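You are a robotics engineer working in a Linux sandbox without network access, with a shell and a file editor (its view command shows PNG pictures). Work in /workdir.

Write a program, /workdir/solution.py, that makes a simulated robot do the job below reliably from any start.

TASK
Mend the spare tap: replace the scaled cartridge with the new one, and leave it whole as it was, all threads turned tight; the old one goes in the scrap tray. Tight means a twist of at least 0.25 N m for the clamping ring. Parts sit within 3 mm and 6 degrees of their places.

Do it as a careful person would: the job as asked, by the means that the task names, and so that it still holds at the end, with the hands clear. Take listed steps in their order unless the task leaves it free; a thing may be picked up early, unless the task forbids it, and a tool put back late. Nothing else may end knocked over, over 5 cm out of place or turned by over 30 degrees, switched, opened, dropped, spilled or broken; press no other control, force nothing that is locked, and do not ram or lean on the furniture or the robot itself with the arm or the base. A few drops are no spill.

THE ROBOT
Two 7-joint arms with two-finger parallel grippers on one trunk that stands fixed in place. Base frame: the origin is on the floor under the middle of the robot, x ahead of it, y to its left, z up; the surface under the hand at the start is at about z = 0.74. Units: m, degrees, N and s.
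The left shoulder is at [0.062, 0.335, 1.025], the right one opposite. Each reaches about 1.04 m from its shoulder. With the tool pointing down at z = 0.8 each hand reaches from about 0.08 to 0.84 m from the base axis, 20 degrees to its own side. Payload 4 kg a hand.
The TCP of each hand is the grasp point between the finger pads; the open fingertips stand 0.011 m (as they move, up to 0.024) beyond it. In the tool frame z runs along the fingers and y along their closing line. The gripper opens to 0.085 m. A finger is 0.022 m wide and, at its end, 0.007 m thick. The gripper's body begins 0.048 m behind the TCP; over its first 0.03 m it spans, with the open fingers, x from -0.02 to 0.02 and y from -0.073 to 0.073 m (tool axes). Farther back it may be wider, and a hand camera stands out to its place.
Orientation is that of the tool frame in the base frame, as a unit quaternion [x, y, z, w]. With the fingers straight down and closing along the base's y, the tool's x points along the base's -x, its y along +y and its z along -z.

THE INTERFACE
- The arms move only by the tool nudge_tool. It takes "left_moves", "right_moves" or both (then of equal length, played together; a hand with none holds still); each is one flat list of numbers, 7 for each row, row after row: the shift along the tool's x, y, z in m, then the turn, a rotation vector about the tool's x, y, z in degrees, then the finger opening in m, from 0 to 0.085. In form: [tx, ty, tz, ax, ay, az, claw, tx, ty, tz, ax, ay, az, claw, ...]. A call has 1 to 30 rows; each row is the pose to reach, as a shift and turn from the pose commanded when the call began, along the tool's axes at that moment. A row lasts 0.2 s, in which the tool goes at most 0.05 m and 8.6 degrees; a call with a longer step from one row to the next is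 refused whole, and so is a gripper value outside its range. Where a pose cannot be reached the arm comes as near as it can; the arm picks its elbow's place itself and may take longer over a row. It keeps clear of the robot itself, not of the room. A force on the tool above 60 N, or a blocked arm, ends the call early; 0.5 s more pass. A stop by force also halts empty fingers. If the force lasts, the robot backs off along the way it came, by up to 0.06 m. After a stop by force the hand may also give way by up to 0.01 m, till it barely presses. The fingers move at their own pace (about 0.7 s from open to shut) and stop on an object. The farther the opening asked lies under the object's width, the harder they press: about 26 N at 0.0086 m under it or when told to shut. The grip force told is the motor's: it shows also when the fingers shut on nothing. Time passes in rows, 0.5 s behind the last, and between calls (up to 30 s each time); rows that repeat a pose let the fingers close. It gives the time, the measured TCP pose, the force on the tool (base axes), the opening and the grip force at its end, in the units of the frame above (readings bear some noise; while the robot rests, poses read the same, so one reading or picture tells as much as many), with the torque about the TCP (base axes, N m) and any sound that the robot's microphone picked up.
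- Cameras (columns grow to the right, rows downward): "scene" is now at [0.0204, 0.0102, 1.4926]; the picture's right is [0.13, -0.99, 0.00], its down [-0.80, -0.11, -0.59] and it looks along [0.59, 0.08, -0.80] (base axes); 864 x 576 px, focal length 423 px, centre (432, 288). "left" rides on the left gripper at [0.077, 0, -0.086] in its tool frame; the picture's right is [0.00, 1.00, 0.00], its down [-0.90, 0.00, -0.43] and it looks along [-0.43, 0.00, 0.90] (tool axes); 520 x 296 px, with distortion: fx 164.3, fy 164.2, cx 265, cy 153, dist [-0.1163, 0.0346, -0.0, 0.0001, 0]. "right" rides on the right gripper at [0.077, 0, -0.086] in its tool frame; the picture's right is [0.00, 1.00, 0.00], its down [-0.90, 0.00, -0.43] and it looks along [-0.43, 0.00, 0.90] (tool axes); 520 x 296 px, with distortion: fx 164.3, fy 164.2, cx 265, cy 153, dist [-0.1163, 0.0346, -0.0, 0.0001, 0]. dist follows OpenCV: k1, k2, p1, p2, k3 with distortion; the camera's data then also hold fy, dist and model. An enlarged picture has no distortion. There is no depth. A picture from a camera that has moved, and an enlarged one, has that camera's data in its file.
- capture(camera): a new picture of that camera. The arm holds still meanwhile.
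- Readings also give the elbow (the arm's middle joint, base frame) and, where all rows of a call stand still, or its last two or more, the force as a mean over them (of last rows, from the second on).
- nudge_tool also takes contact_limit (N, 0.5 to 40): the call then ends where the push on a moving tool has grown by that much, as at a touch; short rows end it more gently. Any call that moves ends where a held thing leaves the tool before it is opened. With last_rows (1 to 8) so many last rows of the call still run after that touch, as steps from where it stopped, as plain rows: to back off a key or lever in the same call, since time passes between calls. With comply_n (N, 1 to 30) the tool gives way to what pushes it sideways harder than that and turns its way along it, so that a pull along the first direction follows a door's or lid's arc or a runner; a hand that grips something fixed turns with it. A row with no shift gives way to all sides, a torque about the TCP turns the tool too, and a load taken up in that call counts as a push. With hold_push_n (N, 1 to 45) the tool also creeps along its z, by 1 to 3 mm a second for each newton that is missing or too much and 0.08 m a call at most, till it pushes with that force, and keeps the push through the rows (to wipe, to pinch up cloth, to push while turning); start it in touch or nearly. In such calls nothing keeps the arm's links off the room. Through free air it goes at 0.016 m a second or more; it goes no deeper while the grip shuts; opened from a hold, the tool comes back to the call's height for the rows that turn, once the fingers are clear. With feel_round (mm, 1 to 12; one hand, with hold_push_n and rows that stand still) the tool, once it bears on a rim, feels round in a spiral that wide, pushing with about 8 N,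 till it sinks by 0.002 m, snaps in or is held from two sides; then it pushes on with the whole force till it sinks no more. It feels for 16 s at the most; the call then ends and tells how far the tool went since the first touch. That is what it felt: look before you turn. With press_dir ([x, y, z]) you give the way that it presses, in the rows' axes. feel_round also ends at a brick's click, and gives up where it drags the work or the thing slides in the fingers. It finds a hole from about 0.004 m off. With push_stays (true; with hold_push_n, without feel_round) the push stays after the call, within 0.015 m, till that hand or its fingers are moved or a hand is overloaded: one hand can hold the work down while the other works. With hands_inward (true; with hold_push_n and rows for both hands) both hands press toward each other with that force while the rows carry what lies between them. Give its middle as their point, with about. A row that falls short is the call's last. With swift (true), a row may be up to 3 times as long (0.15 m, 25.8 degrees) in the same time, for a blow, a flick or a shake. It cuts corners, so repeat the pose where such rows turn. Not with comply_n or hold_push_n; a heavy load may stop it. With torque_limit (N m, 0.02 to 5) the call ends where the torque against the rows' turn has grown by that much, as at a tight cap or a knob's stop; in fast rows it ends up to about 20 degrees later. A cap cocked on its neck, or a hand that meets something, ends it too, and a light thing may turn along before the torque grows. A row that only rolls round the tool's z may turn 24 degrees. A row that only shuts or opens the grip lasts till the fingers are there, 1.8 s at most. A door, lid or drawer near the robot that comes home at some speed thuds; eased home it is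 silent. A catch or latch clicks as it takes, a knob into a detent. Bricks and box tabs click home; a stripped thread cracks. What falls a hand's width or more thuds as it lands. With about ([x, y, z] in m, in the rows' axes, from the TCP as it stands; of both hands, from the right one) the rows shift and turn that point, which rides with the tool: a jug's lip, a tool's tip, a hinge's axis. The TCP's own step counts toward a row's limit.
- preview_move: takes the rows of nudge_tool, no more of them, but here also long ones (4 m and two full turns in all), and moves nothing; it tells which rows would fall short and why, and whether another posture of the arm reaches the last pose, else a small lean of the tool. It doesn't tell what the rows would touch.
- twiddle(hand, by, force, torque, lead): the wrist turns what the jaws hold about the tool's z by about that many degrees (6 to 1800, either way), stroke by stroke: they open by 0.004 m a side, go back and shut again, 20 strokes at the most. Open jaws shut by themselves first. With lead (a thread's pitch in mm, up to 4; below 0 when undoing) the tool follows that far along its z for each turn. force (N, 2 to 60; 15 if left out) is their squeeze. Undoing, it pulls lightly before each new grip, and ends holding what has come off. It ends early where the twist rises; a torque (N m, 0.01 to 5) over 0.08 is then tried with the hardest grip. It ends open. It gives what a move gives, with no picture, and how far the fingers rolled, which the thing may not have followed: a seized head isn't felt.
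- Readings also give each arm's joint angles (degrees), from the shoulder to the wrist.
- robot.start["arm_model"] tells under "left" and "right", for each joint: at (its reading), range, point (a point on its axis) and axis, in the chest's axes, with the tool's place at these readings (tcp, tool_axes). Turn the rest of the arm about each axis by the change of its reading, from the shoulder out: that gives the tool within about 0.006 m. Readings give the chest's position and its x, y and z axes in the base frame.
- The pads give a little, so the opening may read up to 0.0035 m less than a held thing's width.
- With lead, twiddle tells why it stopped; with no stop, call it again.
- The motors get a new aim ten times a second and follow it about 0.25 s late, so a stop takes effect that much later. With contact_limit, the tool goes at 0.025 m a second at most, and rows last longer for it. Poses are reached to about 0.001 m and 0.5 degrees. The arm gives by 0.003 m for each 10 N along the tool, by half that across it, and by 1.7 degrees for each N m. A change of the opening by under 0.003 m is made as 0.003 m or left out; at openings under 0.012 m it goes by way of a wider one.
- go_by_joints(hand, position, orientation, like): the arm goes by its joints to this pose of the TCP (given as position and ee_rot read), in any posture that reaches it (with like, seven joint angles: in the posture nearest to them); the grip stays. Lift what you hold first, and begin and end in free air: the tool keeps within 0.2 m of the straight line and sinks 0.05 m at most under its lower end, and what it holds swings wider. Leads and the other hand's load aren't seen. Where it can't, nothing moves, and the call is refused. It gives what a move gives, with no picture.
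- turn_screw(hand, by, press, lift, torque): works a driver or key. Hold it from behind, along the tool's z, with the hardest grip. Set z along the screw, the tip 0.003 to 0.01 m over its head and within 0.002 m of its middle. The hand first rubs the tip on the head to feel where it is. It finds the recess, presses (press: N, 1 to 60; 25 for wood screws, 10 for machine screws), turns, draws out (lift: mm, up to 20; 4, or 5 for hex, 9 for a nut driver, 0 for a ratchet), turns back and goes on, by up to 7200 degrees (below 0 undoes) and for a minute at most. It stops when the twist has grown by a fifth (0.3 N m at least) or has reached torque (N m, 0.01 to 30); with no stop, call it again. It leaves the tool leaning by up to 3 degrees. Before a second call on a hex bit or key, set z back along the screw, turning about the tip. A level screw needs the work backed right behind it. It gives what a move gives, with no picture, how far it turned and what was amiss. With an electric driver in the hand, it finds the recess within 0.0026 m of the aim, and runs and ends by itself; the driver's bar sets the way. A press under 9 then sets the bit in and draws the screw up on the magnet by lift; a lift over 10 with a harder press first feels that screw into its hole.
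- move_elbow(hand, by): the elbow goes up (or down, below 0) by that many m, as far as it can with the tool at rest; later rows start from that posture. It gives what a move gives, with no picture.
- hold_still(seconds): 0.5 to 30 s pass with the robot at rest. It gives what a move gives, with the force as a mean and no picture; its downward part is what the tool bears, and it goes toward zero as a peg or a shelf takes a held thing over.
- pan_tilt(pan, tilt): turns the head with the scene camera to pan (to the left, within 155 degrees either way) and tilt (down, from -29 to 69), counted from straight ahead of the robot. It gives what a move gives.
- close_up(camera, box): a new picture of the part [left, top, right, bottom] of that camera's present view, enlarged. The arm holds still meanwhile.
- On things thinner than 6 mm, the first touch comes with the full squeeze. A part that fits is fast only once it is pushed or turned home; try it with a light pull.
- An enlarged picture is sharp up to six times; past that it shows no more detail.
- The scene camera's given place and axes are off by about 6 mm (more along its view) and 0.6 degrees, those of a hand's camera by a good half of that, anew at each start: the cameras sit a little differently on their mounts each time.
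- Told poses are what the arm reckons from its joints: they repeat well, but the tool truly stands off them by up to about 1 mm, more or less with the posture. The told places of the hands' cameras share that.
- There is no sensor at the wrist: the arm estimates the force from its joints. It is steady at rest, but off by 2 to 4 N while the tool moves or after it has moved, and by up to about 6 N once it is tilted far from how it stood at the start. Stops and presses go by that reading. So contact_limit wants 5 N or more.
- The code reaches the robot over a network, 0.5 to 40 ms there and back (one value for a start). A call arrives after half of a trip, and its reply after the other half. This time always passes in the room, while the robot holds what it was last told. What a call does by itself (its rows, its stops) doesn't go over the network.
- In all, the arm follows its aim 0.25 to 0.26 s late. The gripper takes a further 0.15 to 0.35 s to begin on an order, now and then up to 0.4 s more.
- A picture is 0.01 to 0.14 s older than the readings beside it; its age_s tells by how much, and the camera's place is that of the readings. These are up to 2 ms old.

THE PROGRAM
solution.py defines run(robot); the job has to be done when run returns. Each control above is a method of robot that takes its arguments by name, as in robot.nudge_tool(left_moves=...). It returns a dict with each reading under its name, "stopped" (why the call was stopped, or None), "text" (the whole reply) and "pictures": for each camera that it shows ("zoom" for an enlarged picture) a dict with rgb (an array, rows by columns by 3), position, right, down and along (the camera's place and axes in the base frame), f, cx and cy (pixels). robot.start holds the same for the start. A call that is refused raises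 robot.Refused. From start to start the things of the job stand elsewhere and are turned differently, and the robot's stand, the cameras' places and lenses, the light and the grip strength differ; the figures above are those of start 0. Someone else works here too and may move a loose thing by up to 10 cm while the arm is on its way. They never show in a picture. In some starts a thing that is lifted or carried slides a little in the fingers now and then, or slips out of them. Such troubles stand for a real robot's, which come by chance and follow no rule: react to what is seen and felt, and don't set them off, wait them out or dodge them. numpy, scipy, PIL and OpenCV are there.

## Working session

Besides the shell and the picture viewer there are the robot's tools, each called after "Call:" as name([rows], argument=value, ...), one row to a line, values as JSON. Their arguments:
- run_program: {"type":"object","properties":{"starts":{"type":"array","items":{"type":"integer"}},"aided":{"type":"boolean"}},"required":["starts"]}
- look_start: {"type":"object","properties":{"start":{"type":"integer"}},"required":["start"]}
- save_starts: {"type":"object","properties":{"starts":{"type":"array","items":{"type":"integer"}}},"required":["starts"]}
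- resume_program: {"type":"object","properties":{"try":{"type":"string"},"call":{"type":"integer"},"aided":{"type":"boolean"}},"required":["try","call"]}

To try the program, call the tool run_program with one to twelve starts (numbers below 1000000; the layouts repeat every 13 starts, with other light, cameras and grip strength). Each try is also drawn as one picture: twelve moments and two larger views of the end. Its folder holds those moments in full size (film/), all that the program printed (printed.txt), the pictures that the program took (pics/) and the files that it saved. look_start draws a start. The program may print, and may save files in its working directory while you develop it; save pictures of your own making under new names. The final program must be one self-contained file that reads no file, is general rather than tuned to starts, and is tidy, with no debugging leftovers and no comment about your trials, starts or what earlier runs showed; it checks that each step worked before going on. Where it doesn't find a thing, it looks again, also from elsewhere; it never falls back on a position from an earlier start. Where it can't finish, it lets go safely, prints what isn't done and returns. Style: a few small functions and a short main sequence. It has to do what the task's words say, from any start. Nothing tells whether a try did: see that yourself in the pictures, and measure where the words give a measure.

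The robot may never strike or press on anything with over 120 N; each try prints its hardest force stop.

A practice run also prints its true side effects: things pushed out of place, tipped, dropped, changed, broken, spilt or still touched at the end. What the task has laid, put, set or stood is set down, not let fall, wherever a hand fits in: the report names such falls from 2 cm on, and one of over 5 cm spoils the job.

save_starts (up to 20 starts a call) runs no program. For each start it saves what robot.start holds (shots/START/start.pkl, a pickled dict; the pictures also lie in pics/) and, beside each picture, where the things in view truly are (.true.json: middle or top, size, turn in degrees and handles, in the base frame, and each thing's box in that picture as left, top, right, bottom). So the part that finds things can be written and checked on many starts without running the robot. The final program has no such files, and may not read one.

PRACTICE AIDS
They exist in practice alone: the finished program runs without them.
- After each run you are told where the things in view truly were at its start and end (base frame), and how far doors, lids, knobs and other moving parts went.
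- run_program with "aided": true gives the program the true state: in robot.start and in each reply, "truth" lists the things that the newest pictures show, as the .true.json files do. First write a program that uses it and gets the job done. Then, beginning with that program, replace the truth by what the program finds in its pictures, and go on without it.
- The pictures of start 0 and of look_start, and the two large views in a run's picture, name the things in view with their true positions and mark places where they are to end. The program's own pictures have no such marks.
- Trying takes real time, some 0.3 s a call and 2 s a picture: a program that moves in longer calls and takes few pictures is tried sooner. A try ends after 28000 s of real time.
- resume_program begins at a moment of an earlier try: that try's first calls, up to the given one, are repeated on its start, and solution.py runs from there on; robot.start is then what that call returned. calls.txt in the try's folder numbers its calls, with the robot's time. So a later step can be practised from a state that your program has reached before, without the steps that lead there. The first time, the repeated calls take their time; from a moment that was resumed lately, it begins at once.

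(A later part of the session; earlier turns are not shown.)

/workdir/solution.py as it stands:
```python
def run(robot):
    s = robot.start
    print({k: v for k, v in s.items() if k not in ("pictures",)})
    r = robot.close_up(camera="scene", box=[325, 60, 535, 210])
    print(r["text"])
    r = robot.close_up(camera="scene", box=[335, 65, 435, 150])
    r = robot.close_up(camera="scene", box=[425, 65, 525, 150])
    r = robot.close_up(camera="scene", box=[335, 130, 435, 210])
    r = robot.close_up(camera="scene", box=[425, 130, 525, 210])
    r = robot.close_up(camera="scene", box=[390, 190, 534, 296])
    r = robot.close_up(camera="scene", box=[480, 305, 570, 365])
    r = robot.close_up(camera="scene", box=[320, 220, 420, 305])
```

View /tmp/m0.png

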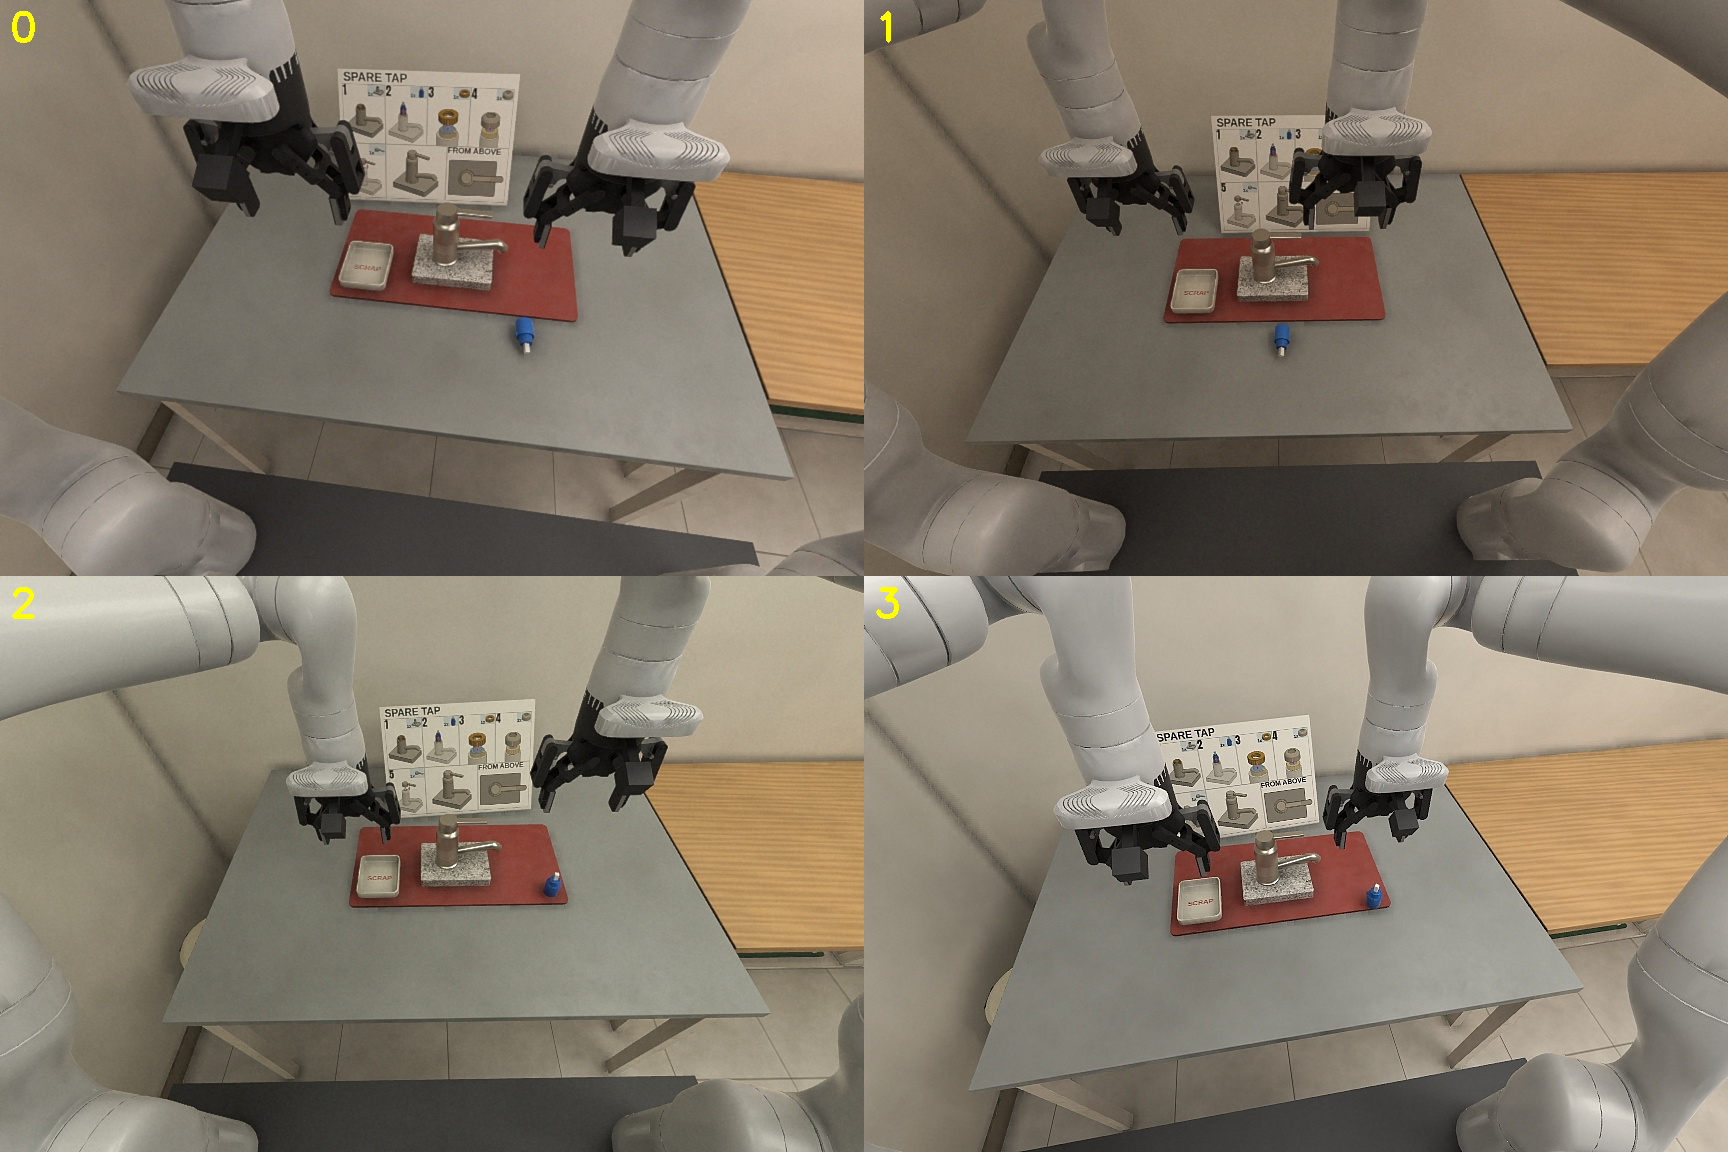

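View /tmp/m1.png

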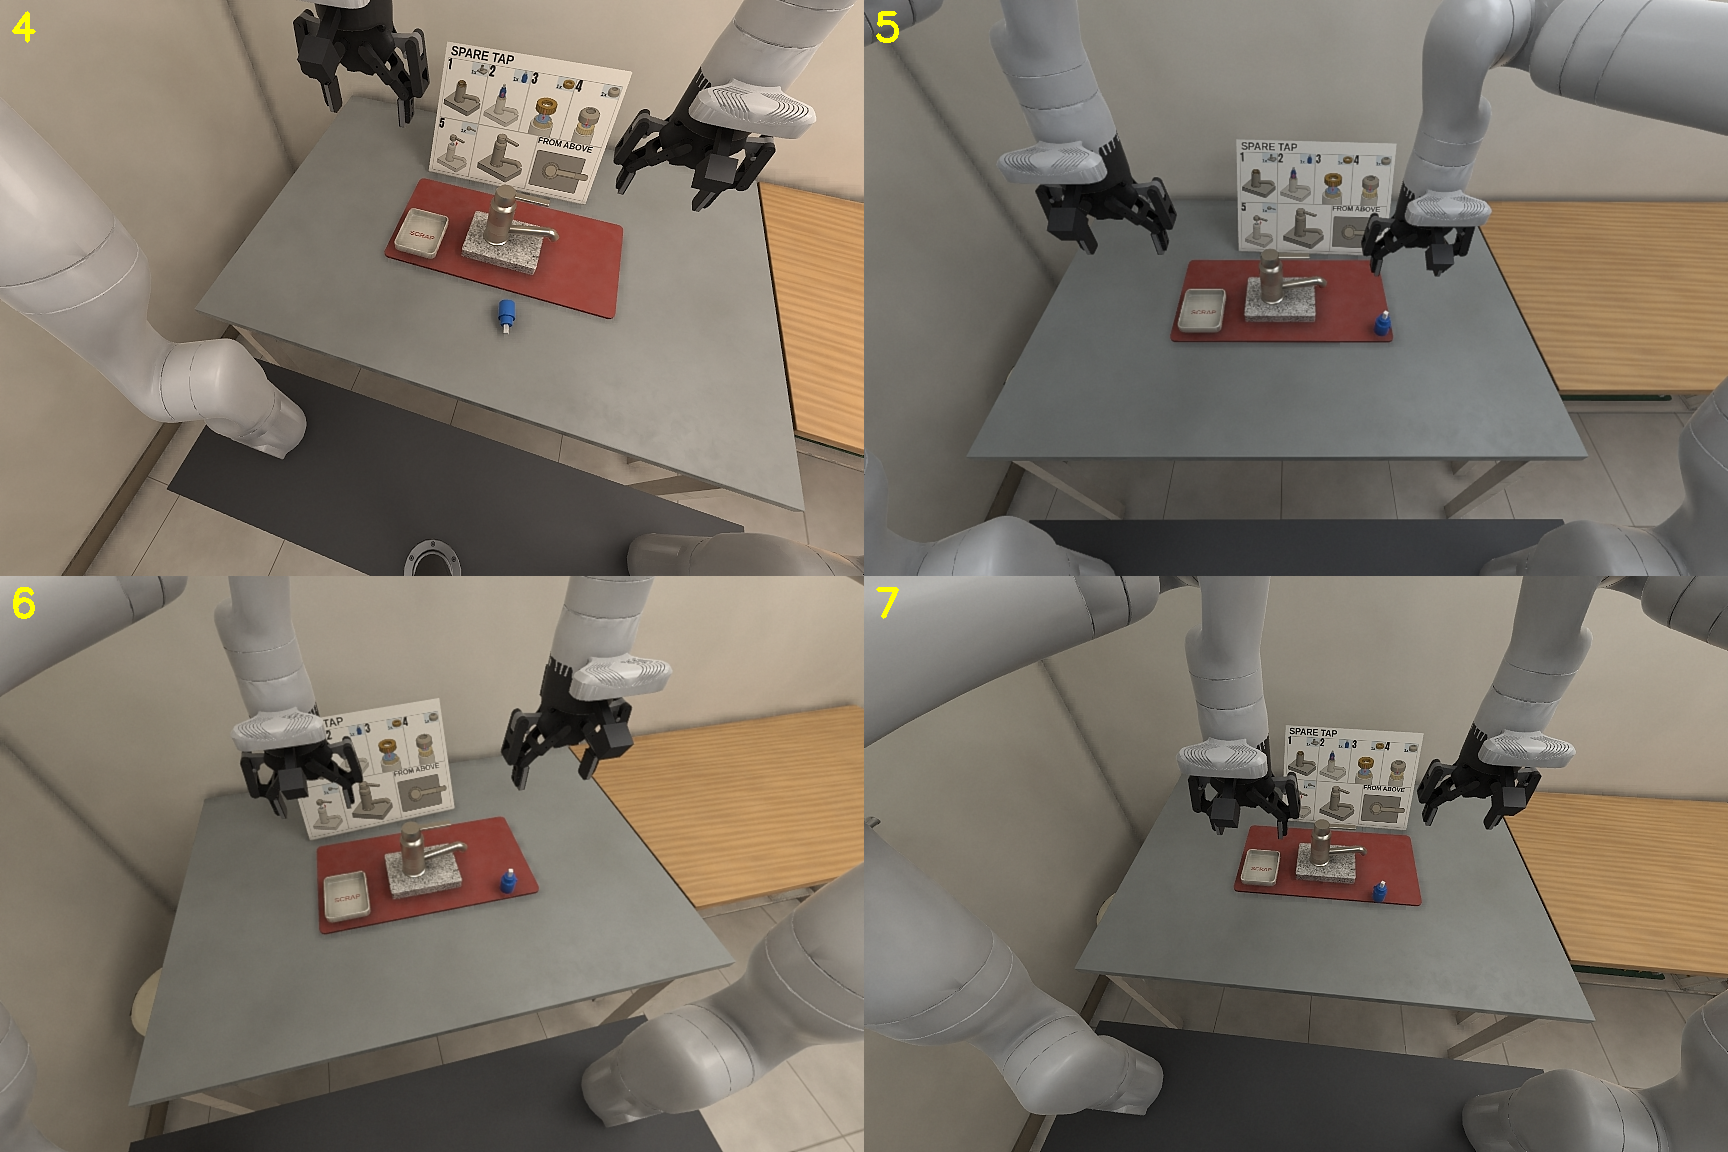

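View /tmp/m2.png

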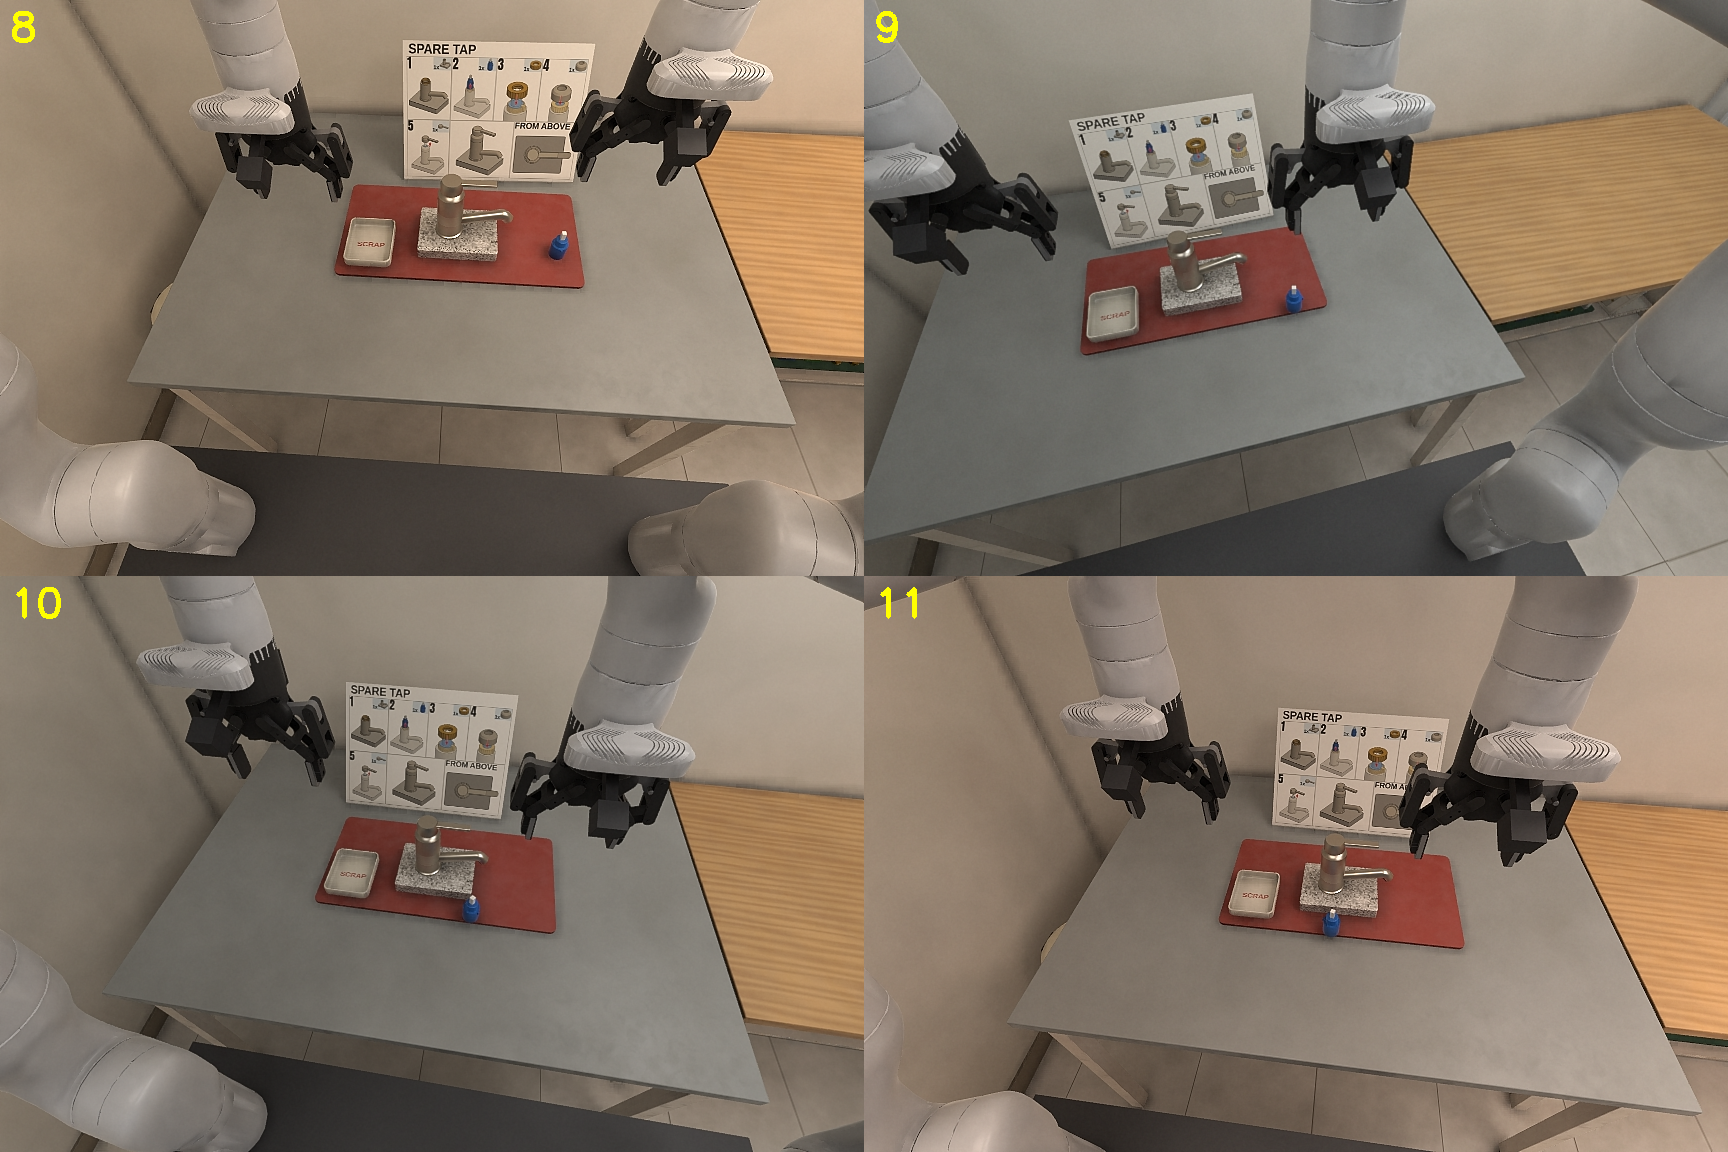

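```bash
mkdir -p /workdir/dev; cd /workdir; cat > dev/lib0.py <<'EOF'
import numpy as np, cv2, pickle
from scipy.spatial.transform import Rotation as Rot
np.set_printoptions(precision=4, suppress=True, linewidth=160)
DOWN = Rot.from_quat([0, 1, 0, 0])
def ori(yaw=0, pitch=0, roll=0):
    """yaw about vertical, pitch forward, roll about the tool's z"""
    return Rot.from_euler("z", yaw, degrees=True) * Rot.from_euler("y", -pitch, degrees=True) * DOWN * Rot.from_euler("z", roll, degrees=True)
class Arm:
    def __init__(s, robot, side):
        s.robot, s.side = robot, side
        s.r = robot.start
        s.claw = 0.085 if s.r[side + "_gripper_force"] < 1 and s.r[side + "_width"] > 0.084 else (0.0 if s.r[side + "_gripper_force"] > 1 else s.r[side + "_width"])
    pos = property(lambda s: np.array(s.r[s.side + "_position"]))
    rot = property(lambda s: Rot.from_quat(s.r[s.side + "_ee_rot"]))
    force = property(lambda s: np.array(s.r[s.side + "_wrist_force"]))
    torque = property(lambda s: np.array(s.r[s.side + "_wrist_torque"]))
    width = property(lambda s: s.r[s.side + "_width"])
    def show(s, tag=""):
        r = s.r
        extra = [l for l in r["text"].split("\n") if not l.startswith(("left_", "right_", "chest", "head", "time"))]
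        print(f"[{tag}] t={r['time']} p={s.pos} rv={(s.rot*DOWN.inv()).as_rotvec(degrees=True).round(1)} F={s.force} T={s.torque} w={s.width} g={r[s.side+'_gripper_force']} q={r[s.side+'_joint angles']} stop={r['stopped']} {extra} {list(r.get('pictures',{}))}")
    def rows(s, rows, **kw):
        s.r = s.robot.nudge_tool(**{s.side + "_moves": [float(v) for row in rows for v in row]}, **kw)
        return s.r
    def go(s, pos=None, rot=None, claw=None, step=0.04, astep=8, tag="go", **kw):
        if claw is not None: s.claw = claw
        pos = s.pos if pos is None else np.array(pos, float)
        rot = s.rot if rot is None else rot
        while True:
            d = s.rot.inv().apply(pos - s.pos); a = (s.rot.inv() * rot).as_rotvec(degrees=True)
            n = max(1, int(np.ceil(max(np.linalg.norm(d) / step, np.linalg.norm(a) / astep))))
            s.rows([[*(d * i / n), *(a * i / n), s.claw] for i in range(1, min(n, 30) + 1)], **kw)
            if n <= 30 or s.r["stopped"]: break
        s.show(tag)
    def rel(s, d=(0,0,0), a=(0,0,0), n=1, claw=None, tag="rel", **kw):
        if claw is not None: s.claw = claw
        d = s.rot.inv().apply(d); a = np.array(a, float)
        s.rows([[*(d * i / n), *(a * i / n), s.claw] for i in range(1, n + 1)], **kw)
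        s.show(tag)
    def grip(s, claw):
        s.rel(claw=claw, tag=f"grip {claw}")
    def call(s, name, **kw):
        s.r = getattr(s.robot, name)(**kw); s.show(name)
def truth(r, name):
    for t in r.get("truth", []):
        if t["name"] == name: return t
def project(pic, p):
    d = np.array(p) - pic["position"]
    x, y = d @ pic["right"] / (d @ pic["along"]), d @ pic["down"] / (d @ pic["along"])
    if "dist" in pic:
        k1, k2 = pic["dist"][:2]; r2 = x * x + y * y; k = 1 + k1 * r2 + k2 * r2 * r2; x, y = x * k, y * k
    return np.array([pic["cx"] + pic["f"] * x, pic["cy"] + pic.get("fy", pic["f"]) * y])
def zoom(robot, cam, p, size):
    pic = robot.capture(camera=cam)["pictures"][cam]
    u, v = project(pic, p); H, W = pic["rgb"].shape[:2]
    h = pic["f"] * size / np.linalg.norm(np.array(p) - pic["position"]) / 2; w = h * W / H
    r = robot.close_up(camera=cam, box=[int(max(0, u - w)), int(max(0, v - h)), int(min(W, u + w)), int(min(H, v + h))])
    for t in r.get("truth", []): print("   truth", {k: v for k, v in t.items()})
    return r["pictures"]["zoom"]
EOF
cat > dev/step.py <<'EOF'
def run(robot):
    T = np.array(truth(robot.start, "domed shroud")["centre"]); T[2] = 0
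    L = Arm(robot, "left"); R = Arm(robot, "right")
    R.go([0.4, -0.3, 1.1])
    L.go(T + [0, 0, 0.96], ori())
    print(L.r["text"])
    z = zoom(robot, "left", T + [0, 0, 0.9], 0.12); print({k: v for k, v in z.items() if k != "rgb"}, z["rgb"].shape)
    L.go(T + [0, 0, 0.96], ori(90))
    z = zoom(robot, "left", T + [0, 0, 0.9], 0.12)
    L.go(T + [0, 0, 0.905], ori(90))
    z = zoom(robot, "left", T + [0, 0, 0.9], 0.12)
    L.grip(0.0)
    L.call("hold_still", seconds=0.5)
    for i in range(8):
        L.rel([0, 0, 0.004], n=2)
    z = zoom(robot, "scene", T + [0, 0, 0.9], 0.12)
    z = zoom(robot, "left", T + [0, 0, 0.9], 0.12)
EOF
cat dev/lib0.py dev/step.py > solution.py
```

```text
(no output)
```

Call:
run_program(starts=[10], aided=true)

```text
start 10: the program ran to its end; ended at 20 s after 24 calls; force stops 0; side effects: tap handle is still touched; picture: runs/003_start10/film.png
truly, at the start (base frame, m): new cartridge middle [0.491, 0.001, 0.783], turned -35.0 degrees; domed shroud middle [0.593, 0.11, 0.878], turned 0.0 degrees; mixer lever middle [0.593, 0.077, 0.905], turned 0.0 degrees; tap scrap top [0.558, 0.28, 0.752], turned -90.0 degrees
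truly, at the end (base frame, m): new cartridge middle [0.491, 0.001, 0.783], turned -35.0 degrees; domed shroud middle [0.593, 0.11, 0.878], turned 0.0 degrees; mixer lever middle [0.594, 0.077, 0.932], turned 0.0 degrees; scaled cartridge middle [0.593, 0.109, 0.875], turned 0.0 degrees; tap scrap top [0.558, 0.28, 0.752], turned -90.0 degrees; spare tap middle [0.593, 0.076, 0.812], turned 0.0 degrees; red work board middle [0.613, 0.085, 0.744], turned -90.0 degrees; scrap tray middle [0.558, 0.28, 0.76], turned -90.0 degrees; spare tap leaflet middle [0.898, 0.16, 0.873], turned -90.0 degrees
0, 'tilt': 0, 'foot_top_z': [0.866, 0.881]}
   truth {'name': 'domed shroud', 'centre': [0.593, 0.11, 0.878], 'size': [0.053, 0.053, 0.027], 'yaw': 0.0, 'tilt': 0, 'foot_top_z': [0.864, 0.891]}
   truth {'name': 'mixer lever', 'centre': [0.594, 0.077, 0.932], 'size': [0.044, 0.11, 0.026], 'yaw': 0.0, 'tilt': 0, 'foot_top_z': [0.92, 0.945]}
   truth {'name': 'scaled cartridge', 'centre': [0.593, 0.109, 0.875], 'size': [0.035, 0.038, 0.071], 'yaw': 0.0, 'tilt': 0, 'foot_top_z': [0.84, 0.911]}
   truth {'name': 'tap scrap', 'top': [0.558, 0.28, 0.752], 'size': [0.094, 0.114], 'yaw': -90.0}
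   truth {'name': 'spare tap', 'centre': [0.593, 0.076, 0.812], 'size': [0.124, 0.197, 0.128], 'yaw': 0.0, 'tilt': 0, 'foot_top_z': [0.748, 0.876]}
   truth {'name': 'red work board', 'centre': [0.613, 0.085, 0.744], 'size': [0.53, 0.27, 0.008], 'yaw': -90.0, 'tilt': 0, 'foot_top_z': [0.74, 0.748]}
   truth {'name': 'scrap tray', 'centre': [0.558, 0.28, 0.76], 'size': [0.1, 0.12, 0.024], 'yaw': -90.0, 'tilt': 0, 'foot_top_z': [0.748, 0.772]}
   truth {'name': 'spare tap leaflet', 'centre': [0.898, 0.16, 0.873], 'size': [0.42, 0.193, 0.265], 'yaw': -90.0, 'tilt': 0, 'foot_top_z': [0.74, 1.005]}
   truth {'name': 'new cartridge', 'centre': [0.491, 0.001, 0.783], 'size': [0.035, 0.038, 0.071], 'yaw': -35.0, 'tilt': 0, 'foot_top_z': [0.748, 0.819]}
   truth {'name': 'domed shroud', 'centre': [0.593, 0.11, 0.878], 'size': [0.053, 0.053, 0.027], 'yaw': 0.0, 'tilt': 0, 'foot_top_z': [0.864, 0.891]}
   truth {'name': 'mixer lever', 'centre': [0.594, 0.077, 0.932], 'size': [0.044, 0.11, 0.026], 'yaw': 0.0, 'tilt': 0, 'foot_top_z': [0.92, 0.945]}
   truth {'name': 'scaled cartridge', 'centre': [0.593, 0.109, 0.875], 'size': [0.035, 0.038, 0.071], 'yaw': 0.0, 'tilt': 0, 'foot_top_z': [0.84, 0.911]}
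   truth {'name': 'tap scrap', 'top': [0.558, 0.28, 0.752], 'size': [0.094, 0.114], 'yaw': -90.0}
   truth {'name': 'spare tap', 'centre': [0.593, 0.076, 0.812], 'size': [0.124, 0.197, 0.128], 'yaw': 0.0, 'tilt': 0, 'foot_top_z': [0.748, 0.876]}
   truth {'name': 'red work board', 'centre': [0.613, 0.085, 0.744], 'size': [0.53, 0.27, 0.008], 'yaw': -90.0, 'tilt': 0, 'foot_top_z': [0.74, 0.748]}
   truth {'name': 'scrap tray', 'centre': [0.558, 0.28, 0.76], 'size': [0.1, 0.12, 0.024], 'yaw': -90.0, 'tilt': 0, 'foot_top_z': [0.748, 0.772]}
   truth {'name': 'spare tap leaflet', 'centre': [0.898, 0.16, 0.873], 'size': [0.42, 0.193, 0.265], 'yaw': -90.0, 'tilt': 0, 'foot_top_z': [0.74, 1.005]}
```

```bash
cd /workdir; grep -v "^   truth" runs/003_start10/printed.txt; grep -E "ring|scaled" runs/003_start10/printed.txt | grep truth | sort | uniq;  ls runs/003_start10/pics/*.png
cat > dev/mont.py <<'EOF'
import sys, cv2, numpy as np, glob, os
# usage: mont.py out cols width files...
out, cols, w = sys.argv[1], int(sys.argv[2]), int(sys.argv[3])
ims = []
for f in sys.argv[4:]:
    im = cv2.imread(f); h = w * 2 // 3
    s = min(w / im.shape[1], h / im.shape[0])
    im = cv2.resize(im, None, fx=s, fy=s, interpolation=cv2.INTER_AREA if s < 1 else cv2.INTER_CUBIC)
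    c = np.zeros((h, w, 3), np.uint8); c[:im.shape[0], :im.shape[1]] = im[:h, :w]
    cv2.putText(c, os.path.basename(f)[:-4], (4, 16), 0, 0.5, (0, 255, 255), 1)
    ims.append(c)
hmax = max(np.max(np.nonzero(i.any((1,2)))[0]) for i in ims) + 1
ims = [i[:hmax] for i in ims]
while len(ims) % cols: ims.append(np.zeros_like(ims[0]))
cv2.imwrite(out, np.vstack([np.hstack(ims[i:i + cols]) for i in range(0, len(ims), cols)]))
EOF
python3 dev/mont.py /tmp/a.png 2 700 runs/003_start10/pics/*zoom.png
```

```text
[go] t=2.0 p=[ 0.3993 -0.3     1.1006] rv=[ 0.1  0.  -0.2] F=[ 0.7 -0.1 -1. ] T=[-0.07  0.24  0.08] w=0.0851 g=0.2 q=[15.3, 3.6, 11.4, 92.8, -0.8, 83.7, 176.1] stop=None ["right joints allow a turn about the tool's z of: [350.0, 0.0]"] []
[go] t=5.1 p=[0.5932 0.1102 0.9612] rv=[0. 0. 0.] F=[ 0.   1.3 -1.5] T=[-0.25 -0.06  0.18] w=0.0851 g=0.0 q=[17.9, 40.7, -8.9, 63.5, 5.9, 76.3, 153.9] stop=None ["left joints allow a turn about the tool's z of: [40.0, -360.0]"] []
time: 5.1
left_position: [0.5932, 0.1102, 0.9612]
left_ee_rot: [0.0, 1.0, 0.0, 0.0]
left_wrist_force: [0.0, 1.3, -1.5]
left_wrist_torque: [-0.25, -0.06, 0.18]
left_width: 0.0851
left_gripper_force: 0.0
left_joint angles: [17.9, 40.7, -8.9, 63.5, 5.9, 76.3, 153.9]
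left_elbow: [0.3221, 0.2511, 1.3451]
right_position: [0.3997, -0.2996, 1.1007]
right_ee_rot: [0.001, 1.0, 0.0, 0.001]
right_wrist_force: [0.3, -0.6, -0.3]
right_wrist_torque: [0.02, 0.09, 0.04]
right_width: 0.0851
right_gripper_force: 0.0
right_joint angles: [15.4, 3.6, 11.4, 92.8, -0.7, 83.7, 175.9]
right_elbow: [0.0879, -0.3281, 1.445]
left joints allow a turn about the tool's z of: [40.0, -360.0]
chest position: [-0.0001, -0.0001, 1.0249]
chest axes: [[1.0, 0.0, 0.0], [0.0, 1.0, 0.0], [0.0, 0.0, 1.0]]
head pan, tilt: [8.9, 51.2]
{'position': array([0.5169, 0.1101, 1.0473]), 'right': array([ 0.0006,  1.    , -0.001 ]), 'down': array([ 0.9028, -0.0002,  0.4301]), 'along': array([ 0.4301, -0.0013, -0.9028]), 'f': 384.0, 'cx': 261.3, 'cy': 136.2, 'age_s': 0.05} (295, 520, 3)
[go] t=8.1 p=[0.5921 0.11   0.959 ] rv=[ 0.1  0.1 90. ] F=[-0.3  1.8  0.1] T=[-0.18  0.07  0.16] w=0.0851 g=0.1 q=[28.9, 40.4, 13.4, 64.4, -8.9, 76.4, 73.6] stop=None ["left joints allow a turn about the tool's z of: [130.0, -280.0]"] []
[go] t=9.8 p=[0.5939 0.1097 0.9048] rv=[-0.1  0.  89.8] F=[ 0.  -0.8  0.2] T=[ 0.08 -0.07  0.09] w=0.0851 g=0.0 q=[28.6, 42.9, 12.4, 69.8, -9.1, 68.1, 74.0] stop=None ["left joints allow a turn about the tool's z of: [140.0, -280.0]"] []
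[grip 0.0] t=11.8 p=[0.5928 0.1092 0.9093] rv=[-0.1  0.1 89.8] F=[-4.   0.5  3.7] T=[0.09 0.   0.3 ] w=0.0441 g=42.0 q=[28.6, 42.6, 12.3, 69.5, -9.1, 68.8, 74.0] stop=None ["left joints allow a turn about the tool's z of: [140.0, -280.0]"] []
[hold_still] t=12.8 p=[0.5928 0.1092 0.9093] rv=[-0.1  0.1 89.8] F=[-3.9  0.4  3.6] T=[0.09 0.01 0.29] w=0.0441 g=42.1 q=[28.6, 42.6, 12.3, 69.5, -9.1, 68.8, 74.0] stop=None [] []
[rel] t=13.8 p=[0.593  0.1092 0.9095] rv=[ 0.   0.1 89.8] F=[-2.8 -0.2  0. ] T=[0.05 0.03 0.29] w=0.0441 g=42.3 q=[28.5, 42.7, 12.3, 69.2, -9.1, 69.0, 74.0] stop=None ["left joints allow a turn about the tool's z of: [140.0, -280.0]", 'heard: pop'] []
[rel] t=14.7 p=[0.5931 0.1095 0.9121] rv=[-0.1  0.1 89.8] F=[-0.4 -0.6 -3.3] T=[0.08 0.01 0.2 ] w=0.0441 g=41.8 q=[28.5, 42.5, 12.3, 69.2, -9.0, 69.2, 73.9] stop=None ["left joints allow a turn about the tool's z of: [140.0, -280.0]"] []
[rel] t=15.6 p=[0.5934 0.1095 0.9167] rv=[-0.1  0.1 89.8] F=[-0.6 -1.3 -3.6] T=[0.3  0.12 0.17] w=0.0441 g=42.0 q=[28.5, 42.3, 12.3, 68.8, -8.9, 69.8, 73.9] stop=None ["left joints allow a turn about the tool's z of: [140.0, -280.0]"] []
[rel] t=16.5 p=[0.5933 0.1097 0.9204] rv=[-0.1  0.1 89.8] F=[ 0.3 -1.3 -4.2] T=[0.16 0.08 0.12] w=0.0441 g=41.9 q=[28.5, 42.1, 12.3, 68.5, -8.8, 70.3, 73.8] stop=None ["left joints allow a turn about the tool's z of: [140.0, -280.0]"] []
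[rel] t=17.4 p=[0.5943 0.1101 0.9259] rv=[-0.1  0.1 89.8] F=[-0.2 -1.  -4.3] T=[ 0.11 -0.12  0.08] w=0.0441 g=41.9 q=[28.4, 41.9, 12.3, 67.8, -8.8, 71.1, 73.8] stop=None ["left joints allow a turn about the tool's z of: [130.0, -280.0]"] []
[rel] t=18.3 p=[0.5946 0.1095 0.9294] rv=[-0.3  0.1 89.9] F=[ 0.2 -0.8 -4.1] T=[0.23 0.21 0.24] w=0.0441 g=41.8 q=[28.4, 41.7, 12.3, 67.3, -8.7, 71.7, 73.7] stop=None ["left joints allow a turn about the tool's z of: [130.0, -280.0]"] []
[rel] t=19.2 p=[0.5935 0.1096 0.9328] rv=[ 0.   0.1 89.9] F=[ 0.2 -0.4 -4.6] T=[0.   0.03 0.11] w=0.0441 g=42.1 q=[28.4, 41.5, 12.2, 67.1, -8.6, 72.2, 73.6] stop=None ["left joints allow a turn about the tool's z of: [130.0, -280.0]"] []
[rel] t=20.1 p=[0.5937 0.1096 0.9367] rv=[ 0.   0.1 89.9] F=[ 0.5 -0.4 -3.7] T=[0.03 0.14 0.2 ] w=0.0441 g=41.6 q=[28.4, 41.3, 12.2, 66.7, -8.5, 72.7, 73.6] stop=None ["left joints allow a turn about the tool's z of: [130.0, -280.0]"] []
   truth {'name': 'clamping ring', 'centre': [0.593, 0.11, 0.874], 'size': [0.047, 0.047, 0.015], 'yaw': 0.0, 'tilt': 0, 'foot_top_z': [0.866, 0.881]}
   truth {'name': 'scaled cartridge', 'centre': [0.593, 0.109, 0.875], 'size': [0.035, 0.038, 0.071], 'yaw': 0.0, 'tilt': 0, 'foot_top_z': [0.84, 0.911]}
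runs/003_start10/pics/000_left.png
runs/003_start10/pics/000_right.png
runs/003_start10/pics/000_scene.png
runs/003_start10/pics/004_left.png
runs/003_start10/pics/005_zoom.png
runs/003_start10/pics/007_left.png
runs/003_start10/pics/008_zoom.png
runs/003_start10/pics/010_left.png
runs/003_start10/pics/011_zoom.png
runs/003_start10/pics/024_scene.png
runs/003_start10/pics/025_zoom.png
runs/003_start10/pics/026_left.png
runs/003_start10/pics/027_zoom.png
```

View /tmp/a.png

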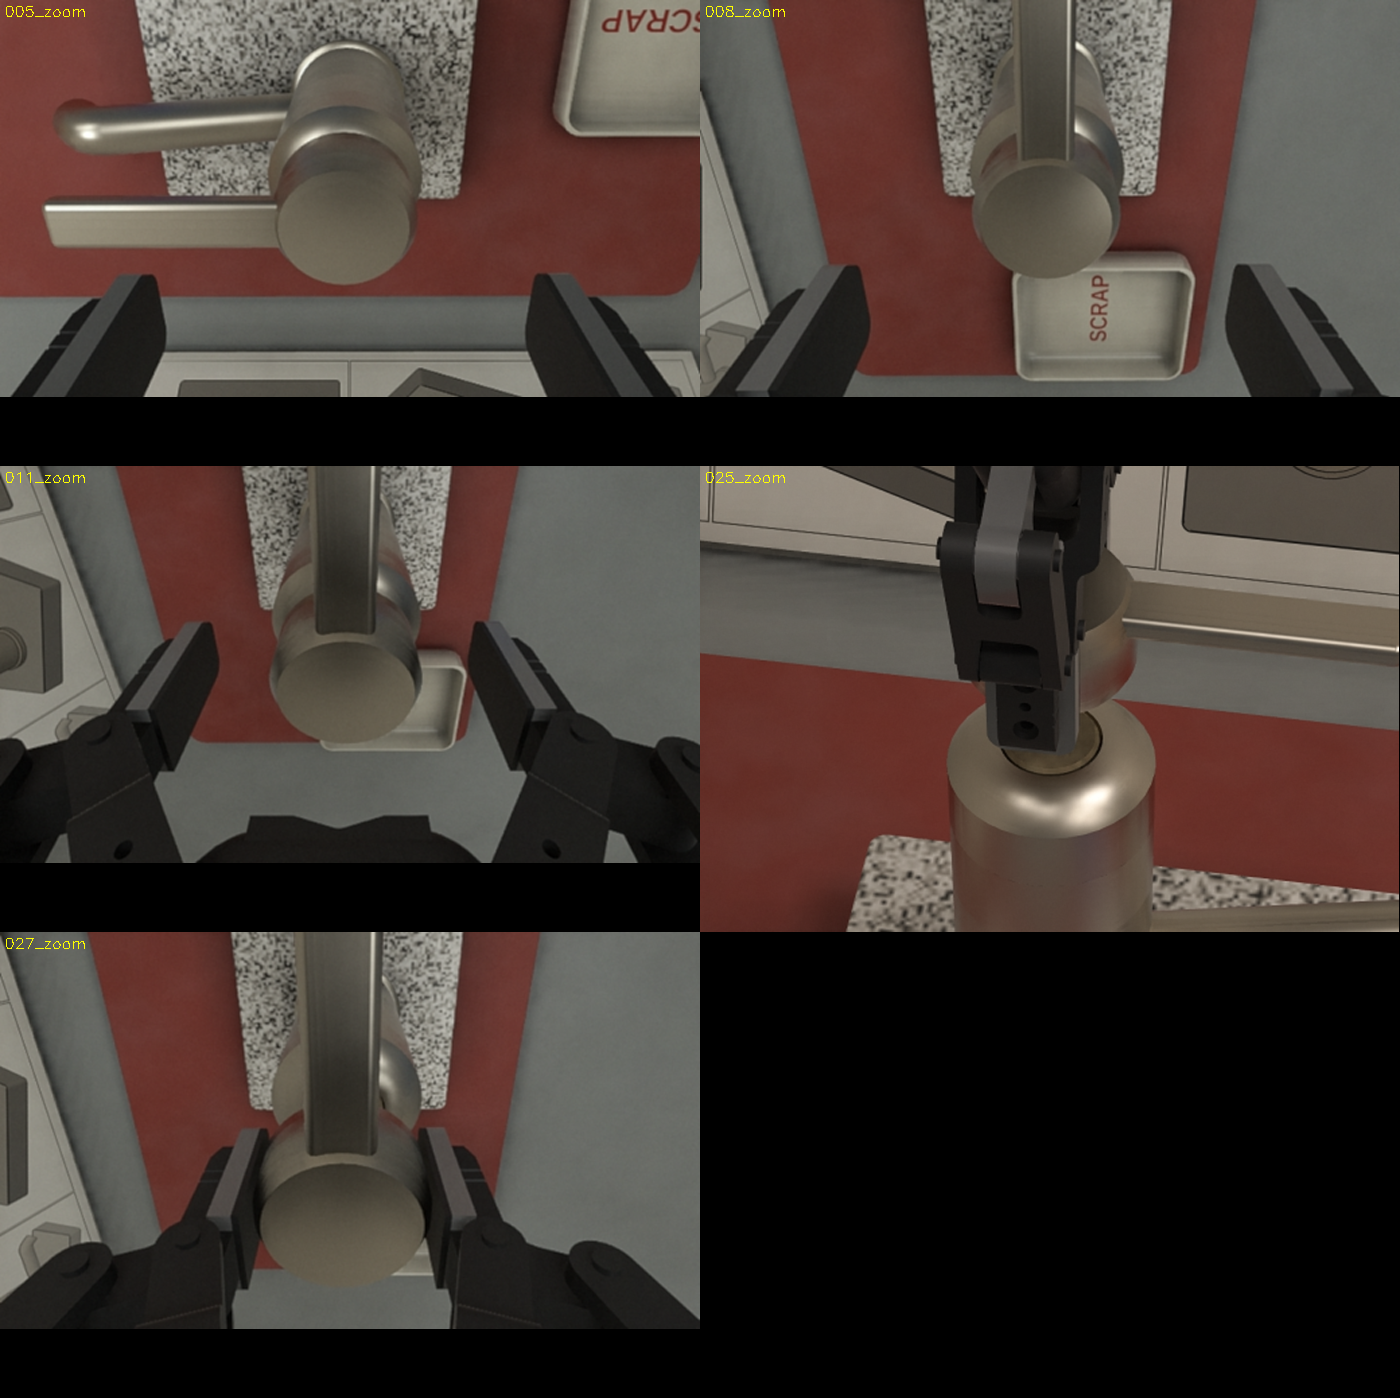

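```bash
cd /workdir; tail -7 runs/003_start10/calls.txt
python3 - <<'EOF'
import re
s=open('/workdir/dev/lib0.py').read()
s=s.replace('''    for t in r.get("truth", []): print("   truth", {k: v for k, v in t.items()})''','''    for t in r.get("truth", []):
        if any(k in t["name"] for k in ("cartr", "ring", "shroud", "lever")): print("   truth", *[v for k, v in t.items()])''')
s=s.replace('''("left_", "right_", "chest", "head", "time"))]''','''("left_", "right_", "chest", "head", "time")) and "joints allow" not in l]''')
s=s.replace(" {list(r.get('pictures',{}))}","").replace(" q={r[s.side+'_joint angles']}"," q7={r[s.side+'_joint angles'][6]}")
open('/workdir/dev/lib0.py','w').write(s)
EOF
cat > dev/step.py <<'EOF'
def run(robot):
    T = np.array([0.593, 0.11, 0])
    L = Arm(robot, "left")
    L.go(T + [0, 0, 0.96])
    P = np.array([0.42, 0.30, 0])
    L.go(P + [0, 0, 0.96])
    L.go(P + [0, 0, 0.775])
    L.rel([0, 0, -0.03], n=10, contact_limit=6)
    L.grip(0.07)
    L.go(P + [0, 0, 0.85], claw=0.07)
    z = zoom(robot, "left", P + [0, -0.03, 0.75], 0.12)
    L.go(P + [0, 0, 0.96], claw=0.085)
    L.go(T + [0, 0, 0.96], ori(0))
    z = zoom(robot, "left", T + [0, 0, 0.89], 0.08)
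    z = zoom(robot, "scene", T + [0, 0, 0.88], 0.10)
    L.go(T + [0, 0, 0.96], ori(90))
    L.go(T + [0, 0, 0.8875], ori(90))
    L.grip(0.0)
    for i in range(3):
        L.rel([0, 0, 0.002], n=2)
    z = zoom(robot, "scene", T + [0, 0, 0.88], 0.10)
EOF
cat dev/lib0.py dev/step.py > solution.py
```

```text
18 18.3 s nudge_tool
19 19.2 s nudge_tool
20 20.1 s nudge_tool
21 20.1 s capture
22 20.2 s close_up
23 20.2 s capture
24 20.2 s close_up
```

Call:
resume_program(try="003_start10", call=20, aided=true)

```text
start 10: the program ran to its end; ended at 41 s after 22 calls; force stops 0; side effects: tap shroud is still touched; picture: runs/004_start10/film.png
truly, at the start (base frame, m): new cartridge middle [0.491, 0.001, 0.783], turned -35.0 degrees; domed shroud middle [0.593, 0.11, 0.878], turned 0.0 degrees; mixer lever middle [0.593, 0.077, 0.905], turned 0.0 degrees; tap scrap top [0.558, 0.28, 0.752], turned -90.0 degrees
truly, at the end (base frame, m): new cartridge middle [0.491, 0.001, 0.783], turned -35.0 degrees; clamping ring middle [0.593, 0.11, 0.874], turned 0.0 degrees; domed shroud middle [0.593, 0.11, 0.884], turned 0.0 degrees; mixer lever middle [0.421, 0.269, 0.753], turned -2.0 degrees; scaled cartridge middle [0.593, 0.109, 0.875], turned 0.0 degrees; tap scrap top [0.558, 0.28, 0.752], turned -90.0 degrees; spare tap middle [0.593, 0.076, 0.812], turned 0.0 degrees; red work board middle [0.613, 0.085, 0.744], turned -90.0 degrees; scrap tray middle [0.558, 0.28, 0.76], turned -90.0 degrees; spare tap leaflet middle [0.898, 0.16, 0.873], turned -90.0 degrees
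4, 0.891]
   truth mixer lever [0.421, 0.269, 0.753] [0.044, 0.11, 0.026] -2.0 0 [0.74, 0.766]
[go] t=29.9 p=[0.4199 0.2998 0.9598] rv=[-0.3 -0.3 89.8] F=[ 0.2 -0.3 -2.6] T=[-0.01  0.16  0.24] w=0.0847 g=0.1 q7=89.4 stop=None []
[go] t=32.8 p=[0.5938 0.1105 0.959 ] rv=[ 0.2  0.5 -0.1] F=[-1.   1.3 -1.3] T=[-0.22 -0.08  0.25] w=0.0847 g=0.1 q7=155.2 stop=None []
   truth new cartridge [0.491, 0.001, 0.783] [0.035, 0.038, 0.071] -35.0 0 [0.748, 0.819]
   truth clamping ring [0.593, 0.11, 0.874] [0.047, 0.047, 0.015] 0.0 0 [0.866, 0.881]
   truth domed shroud [0.593, 0.11, 0.878] [0.053, 0.053, 0.027] 0.0 0 [0.864, 0.891]
   truth mixer lever [0.421, 0.269, 0.753] [0.044, 0.11, 0.026] -2.0 0 [0.74, 0.766]
   truth scaled cartridge [0.593, 0.109, 0.875] [0.035, 0.038, 0.071] 0.0 0 [0.84, 0.911]
   truth new cartridge [0.491, 0.001, 0.783] [0.035, 0.038, 0.071] -35.0 0 [0.748, 0.819]
   truth clamping ring [0.593, 0.11, 0.874] [0.047, 0.047, 0.015] 0.0 0 [0.866, 0.881]
   truth domed shroud [0.593, 0.11, 0.878] [0.053, 0.053, 0.027] 0.0 0 [0.864, 0.891]
   truth mixer lever [0.421, 0.269, 0.753] [0.044, 0.11, 0.026] -2.0 0 [0.74, 0.766]
   truth scaled cartridge [0.593, 0.109, 0.875] [0.035, 0.038, 0.071] 0.0 0 [0.84, 0.911]
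[go] t=35.9 p=[0.5931 0.1097 0.9609] rv=[-0.5 -0.  90.3] F=[ 0.2  0.9 -1.3] T=[-0.32  0.14  0.11] w=0.0847 g=0.1 q7=73.8 stop=None []
[go] t=36.8 p=[0.5924 0.1109 0.8865] rv=[-0.1  0.3 89.8] F=[-0.1  0.5 -0.8] T=[-0.08  0.1   0.18] w=0.0847 g=0.2 q7=74.9 stop=None []
[grip 0.0] t=38.6 p=[0.5928 0.1108 0.8872] rv=[ 0.  -0.1 89.8] F=[-0.2  1.2 -1.5] T=[-0.29 -0.01  0.22] w=0.0528 g=41.8 q7=74.7 stop=None []
[rel] t=39.6 p=[0.5928 0.1108 0.8872] rv=[ 0.  -0.1 89.8] F=[ 0.2  0.8 -3.9] T=[-0.28 -0.02  0.21] w=0.0528 g=42.2 q7=74.7 stop=None []
[rel] t=40.5 p=[0.5927 0.1108 0.8907] rv=[ 0.1 -0.3 89.7] F=[ 0.6 -0.1 -1. ] T=[0.06 0.22 0.21] w=0.0528 g=42.5 q7=74.6 stop=None ['heard: pop']
[rel] t=41.4 p=[0.5927 0.1105 0.8932] rv=[ 0.1 -0.3 89.8] F=[ 0.5 -0.4 -1.8] T=[0.06 0.08 0.12] w=0.0528 g=42.7 q7=74.5 stop=None []
   truth new cartridge [0.491, 0.001, 0.783] [0.035, 0.038, 0.071] -35.0 0 [0.748, 0.819]
   truth clamping ring [0.593, 0.11, 0.874] [0.047, 0.047, 0.015] 0.0 0 [0.866, 0.881]
   truth domed shroud [0.593, 0.11, 0.884] [0.053, 0.053, 0.027] 0.0 0 [0.87, 0.897]
   truth mixer lever [0.421, 0.269, 0.753] [0.044, 0.11, 0.026] -2.0 0 [0.74, 0.766]
   truth scaled cartridge [0.593, 0.109, 0.875] [0.035, 0.038, 0.071] 0.0 0 [0.84, 0.911]
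```

```bash
cd /workdir; head -8 runs/004_start10/printed.txt; tail -4 runs/004_start10/calls.txt; python3 dev/mont.py /tmp/a.png 2 600 runs/004_start10/pics/*zoom.png
```

```text
[go] t=21.0 p=[0.5928 0.1101 0.9604] rv=[-0.1  0.1 89.8] F=[ 0.4 -2.1 -2.6] T=[0.42 0.07 0.08] w=0.0441 g=41.8 q7=73.2 stop=None []
[go] t=23.0 p=[0.4195 0.2999 0.9599] rv=[-0.1  0.1 89.8] F=[ 0.5 -0.4 -2.1] T=[0.07 0.1  0.15] w=0.0441 g=41.5 q7=90.2 stop=None []
[go] t=24.5 p=[0.4205 0.2997 0.775 ] rv=[-0.1 -0.4 89.8] F=[-0.7  1.1 -1.4] T=[-0.25 -0.07  0.14] w=0.0441 g=42.6 q7=98.5 stop=None []
[rel] t=26.4 p=[0.4211 0.3    0.7621] rv=[-0.1 -0.1 89.9] F=[-0.8  0.   1.4] T=[ 0.12 -0.09  0.22] w=0.0441 g=42.1 q7=98.9 stop=stopped in row 7 (left hand): the force on the tool changed by as much as was asked; the commanded pose now lies on the row's line, as far along as the tool got ["stopped in row 7 (left hand): the force on the tool changed by as much as was asked; the commanded pose now lies on the row's line, as far along as the tool got"]
[grip 0.07] t=27.7 p=[0.4211 0.3    0.762 ] rv=[-0.1 -0.1 89.9] F=[-1.  -0.3  0.8] T=[ 0.12 -0.16  0.2 ] w=0.0699 g=0.0 q7=98.9 stop=None []
[go] t=28.8 p=[0.4199 0.2999 0.8505] rv=[-0.3 -0.3 89.8] F=[-1.2  1.  -0.7] T=[-0.12 -0.19  0.17] w=0.0699 g=0.2 q7=94.1 stop=None []
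   truth new cartridge [0.491, 0.001, 0.783] [0.035, 0.038, 0.071] -35.0 0 [0.748, 0.819]
   truth domed shroud [0.593, 0.11, 0.878] [0.053, 0.053, 0.027] 0.0 0 [0.864, 0.891]
39 40.5 s nudge_tool
40 41.4 s nudge_tool
41 41.4 s capture
42 41.4 s close_up
```

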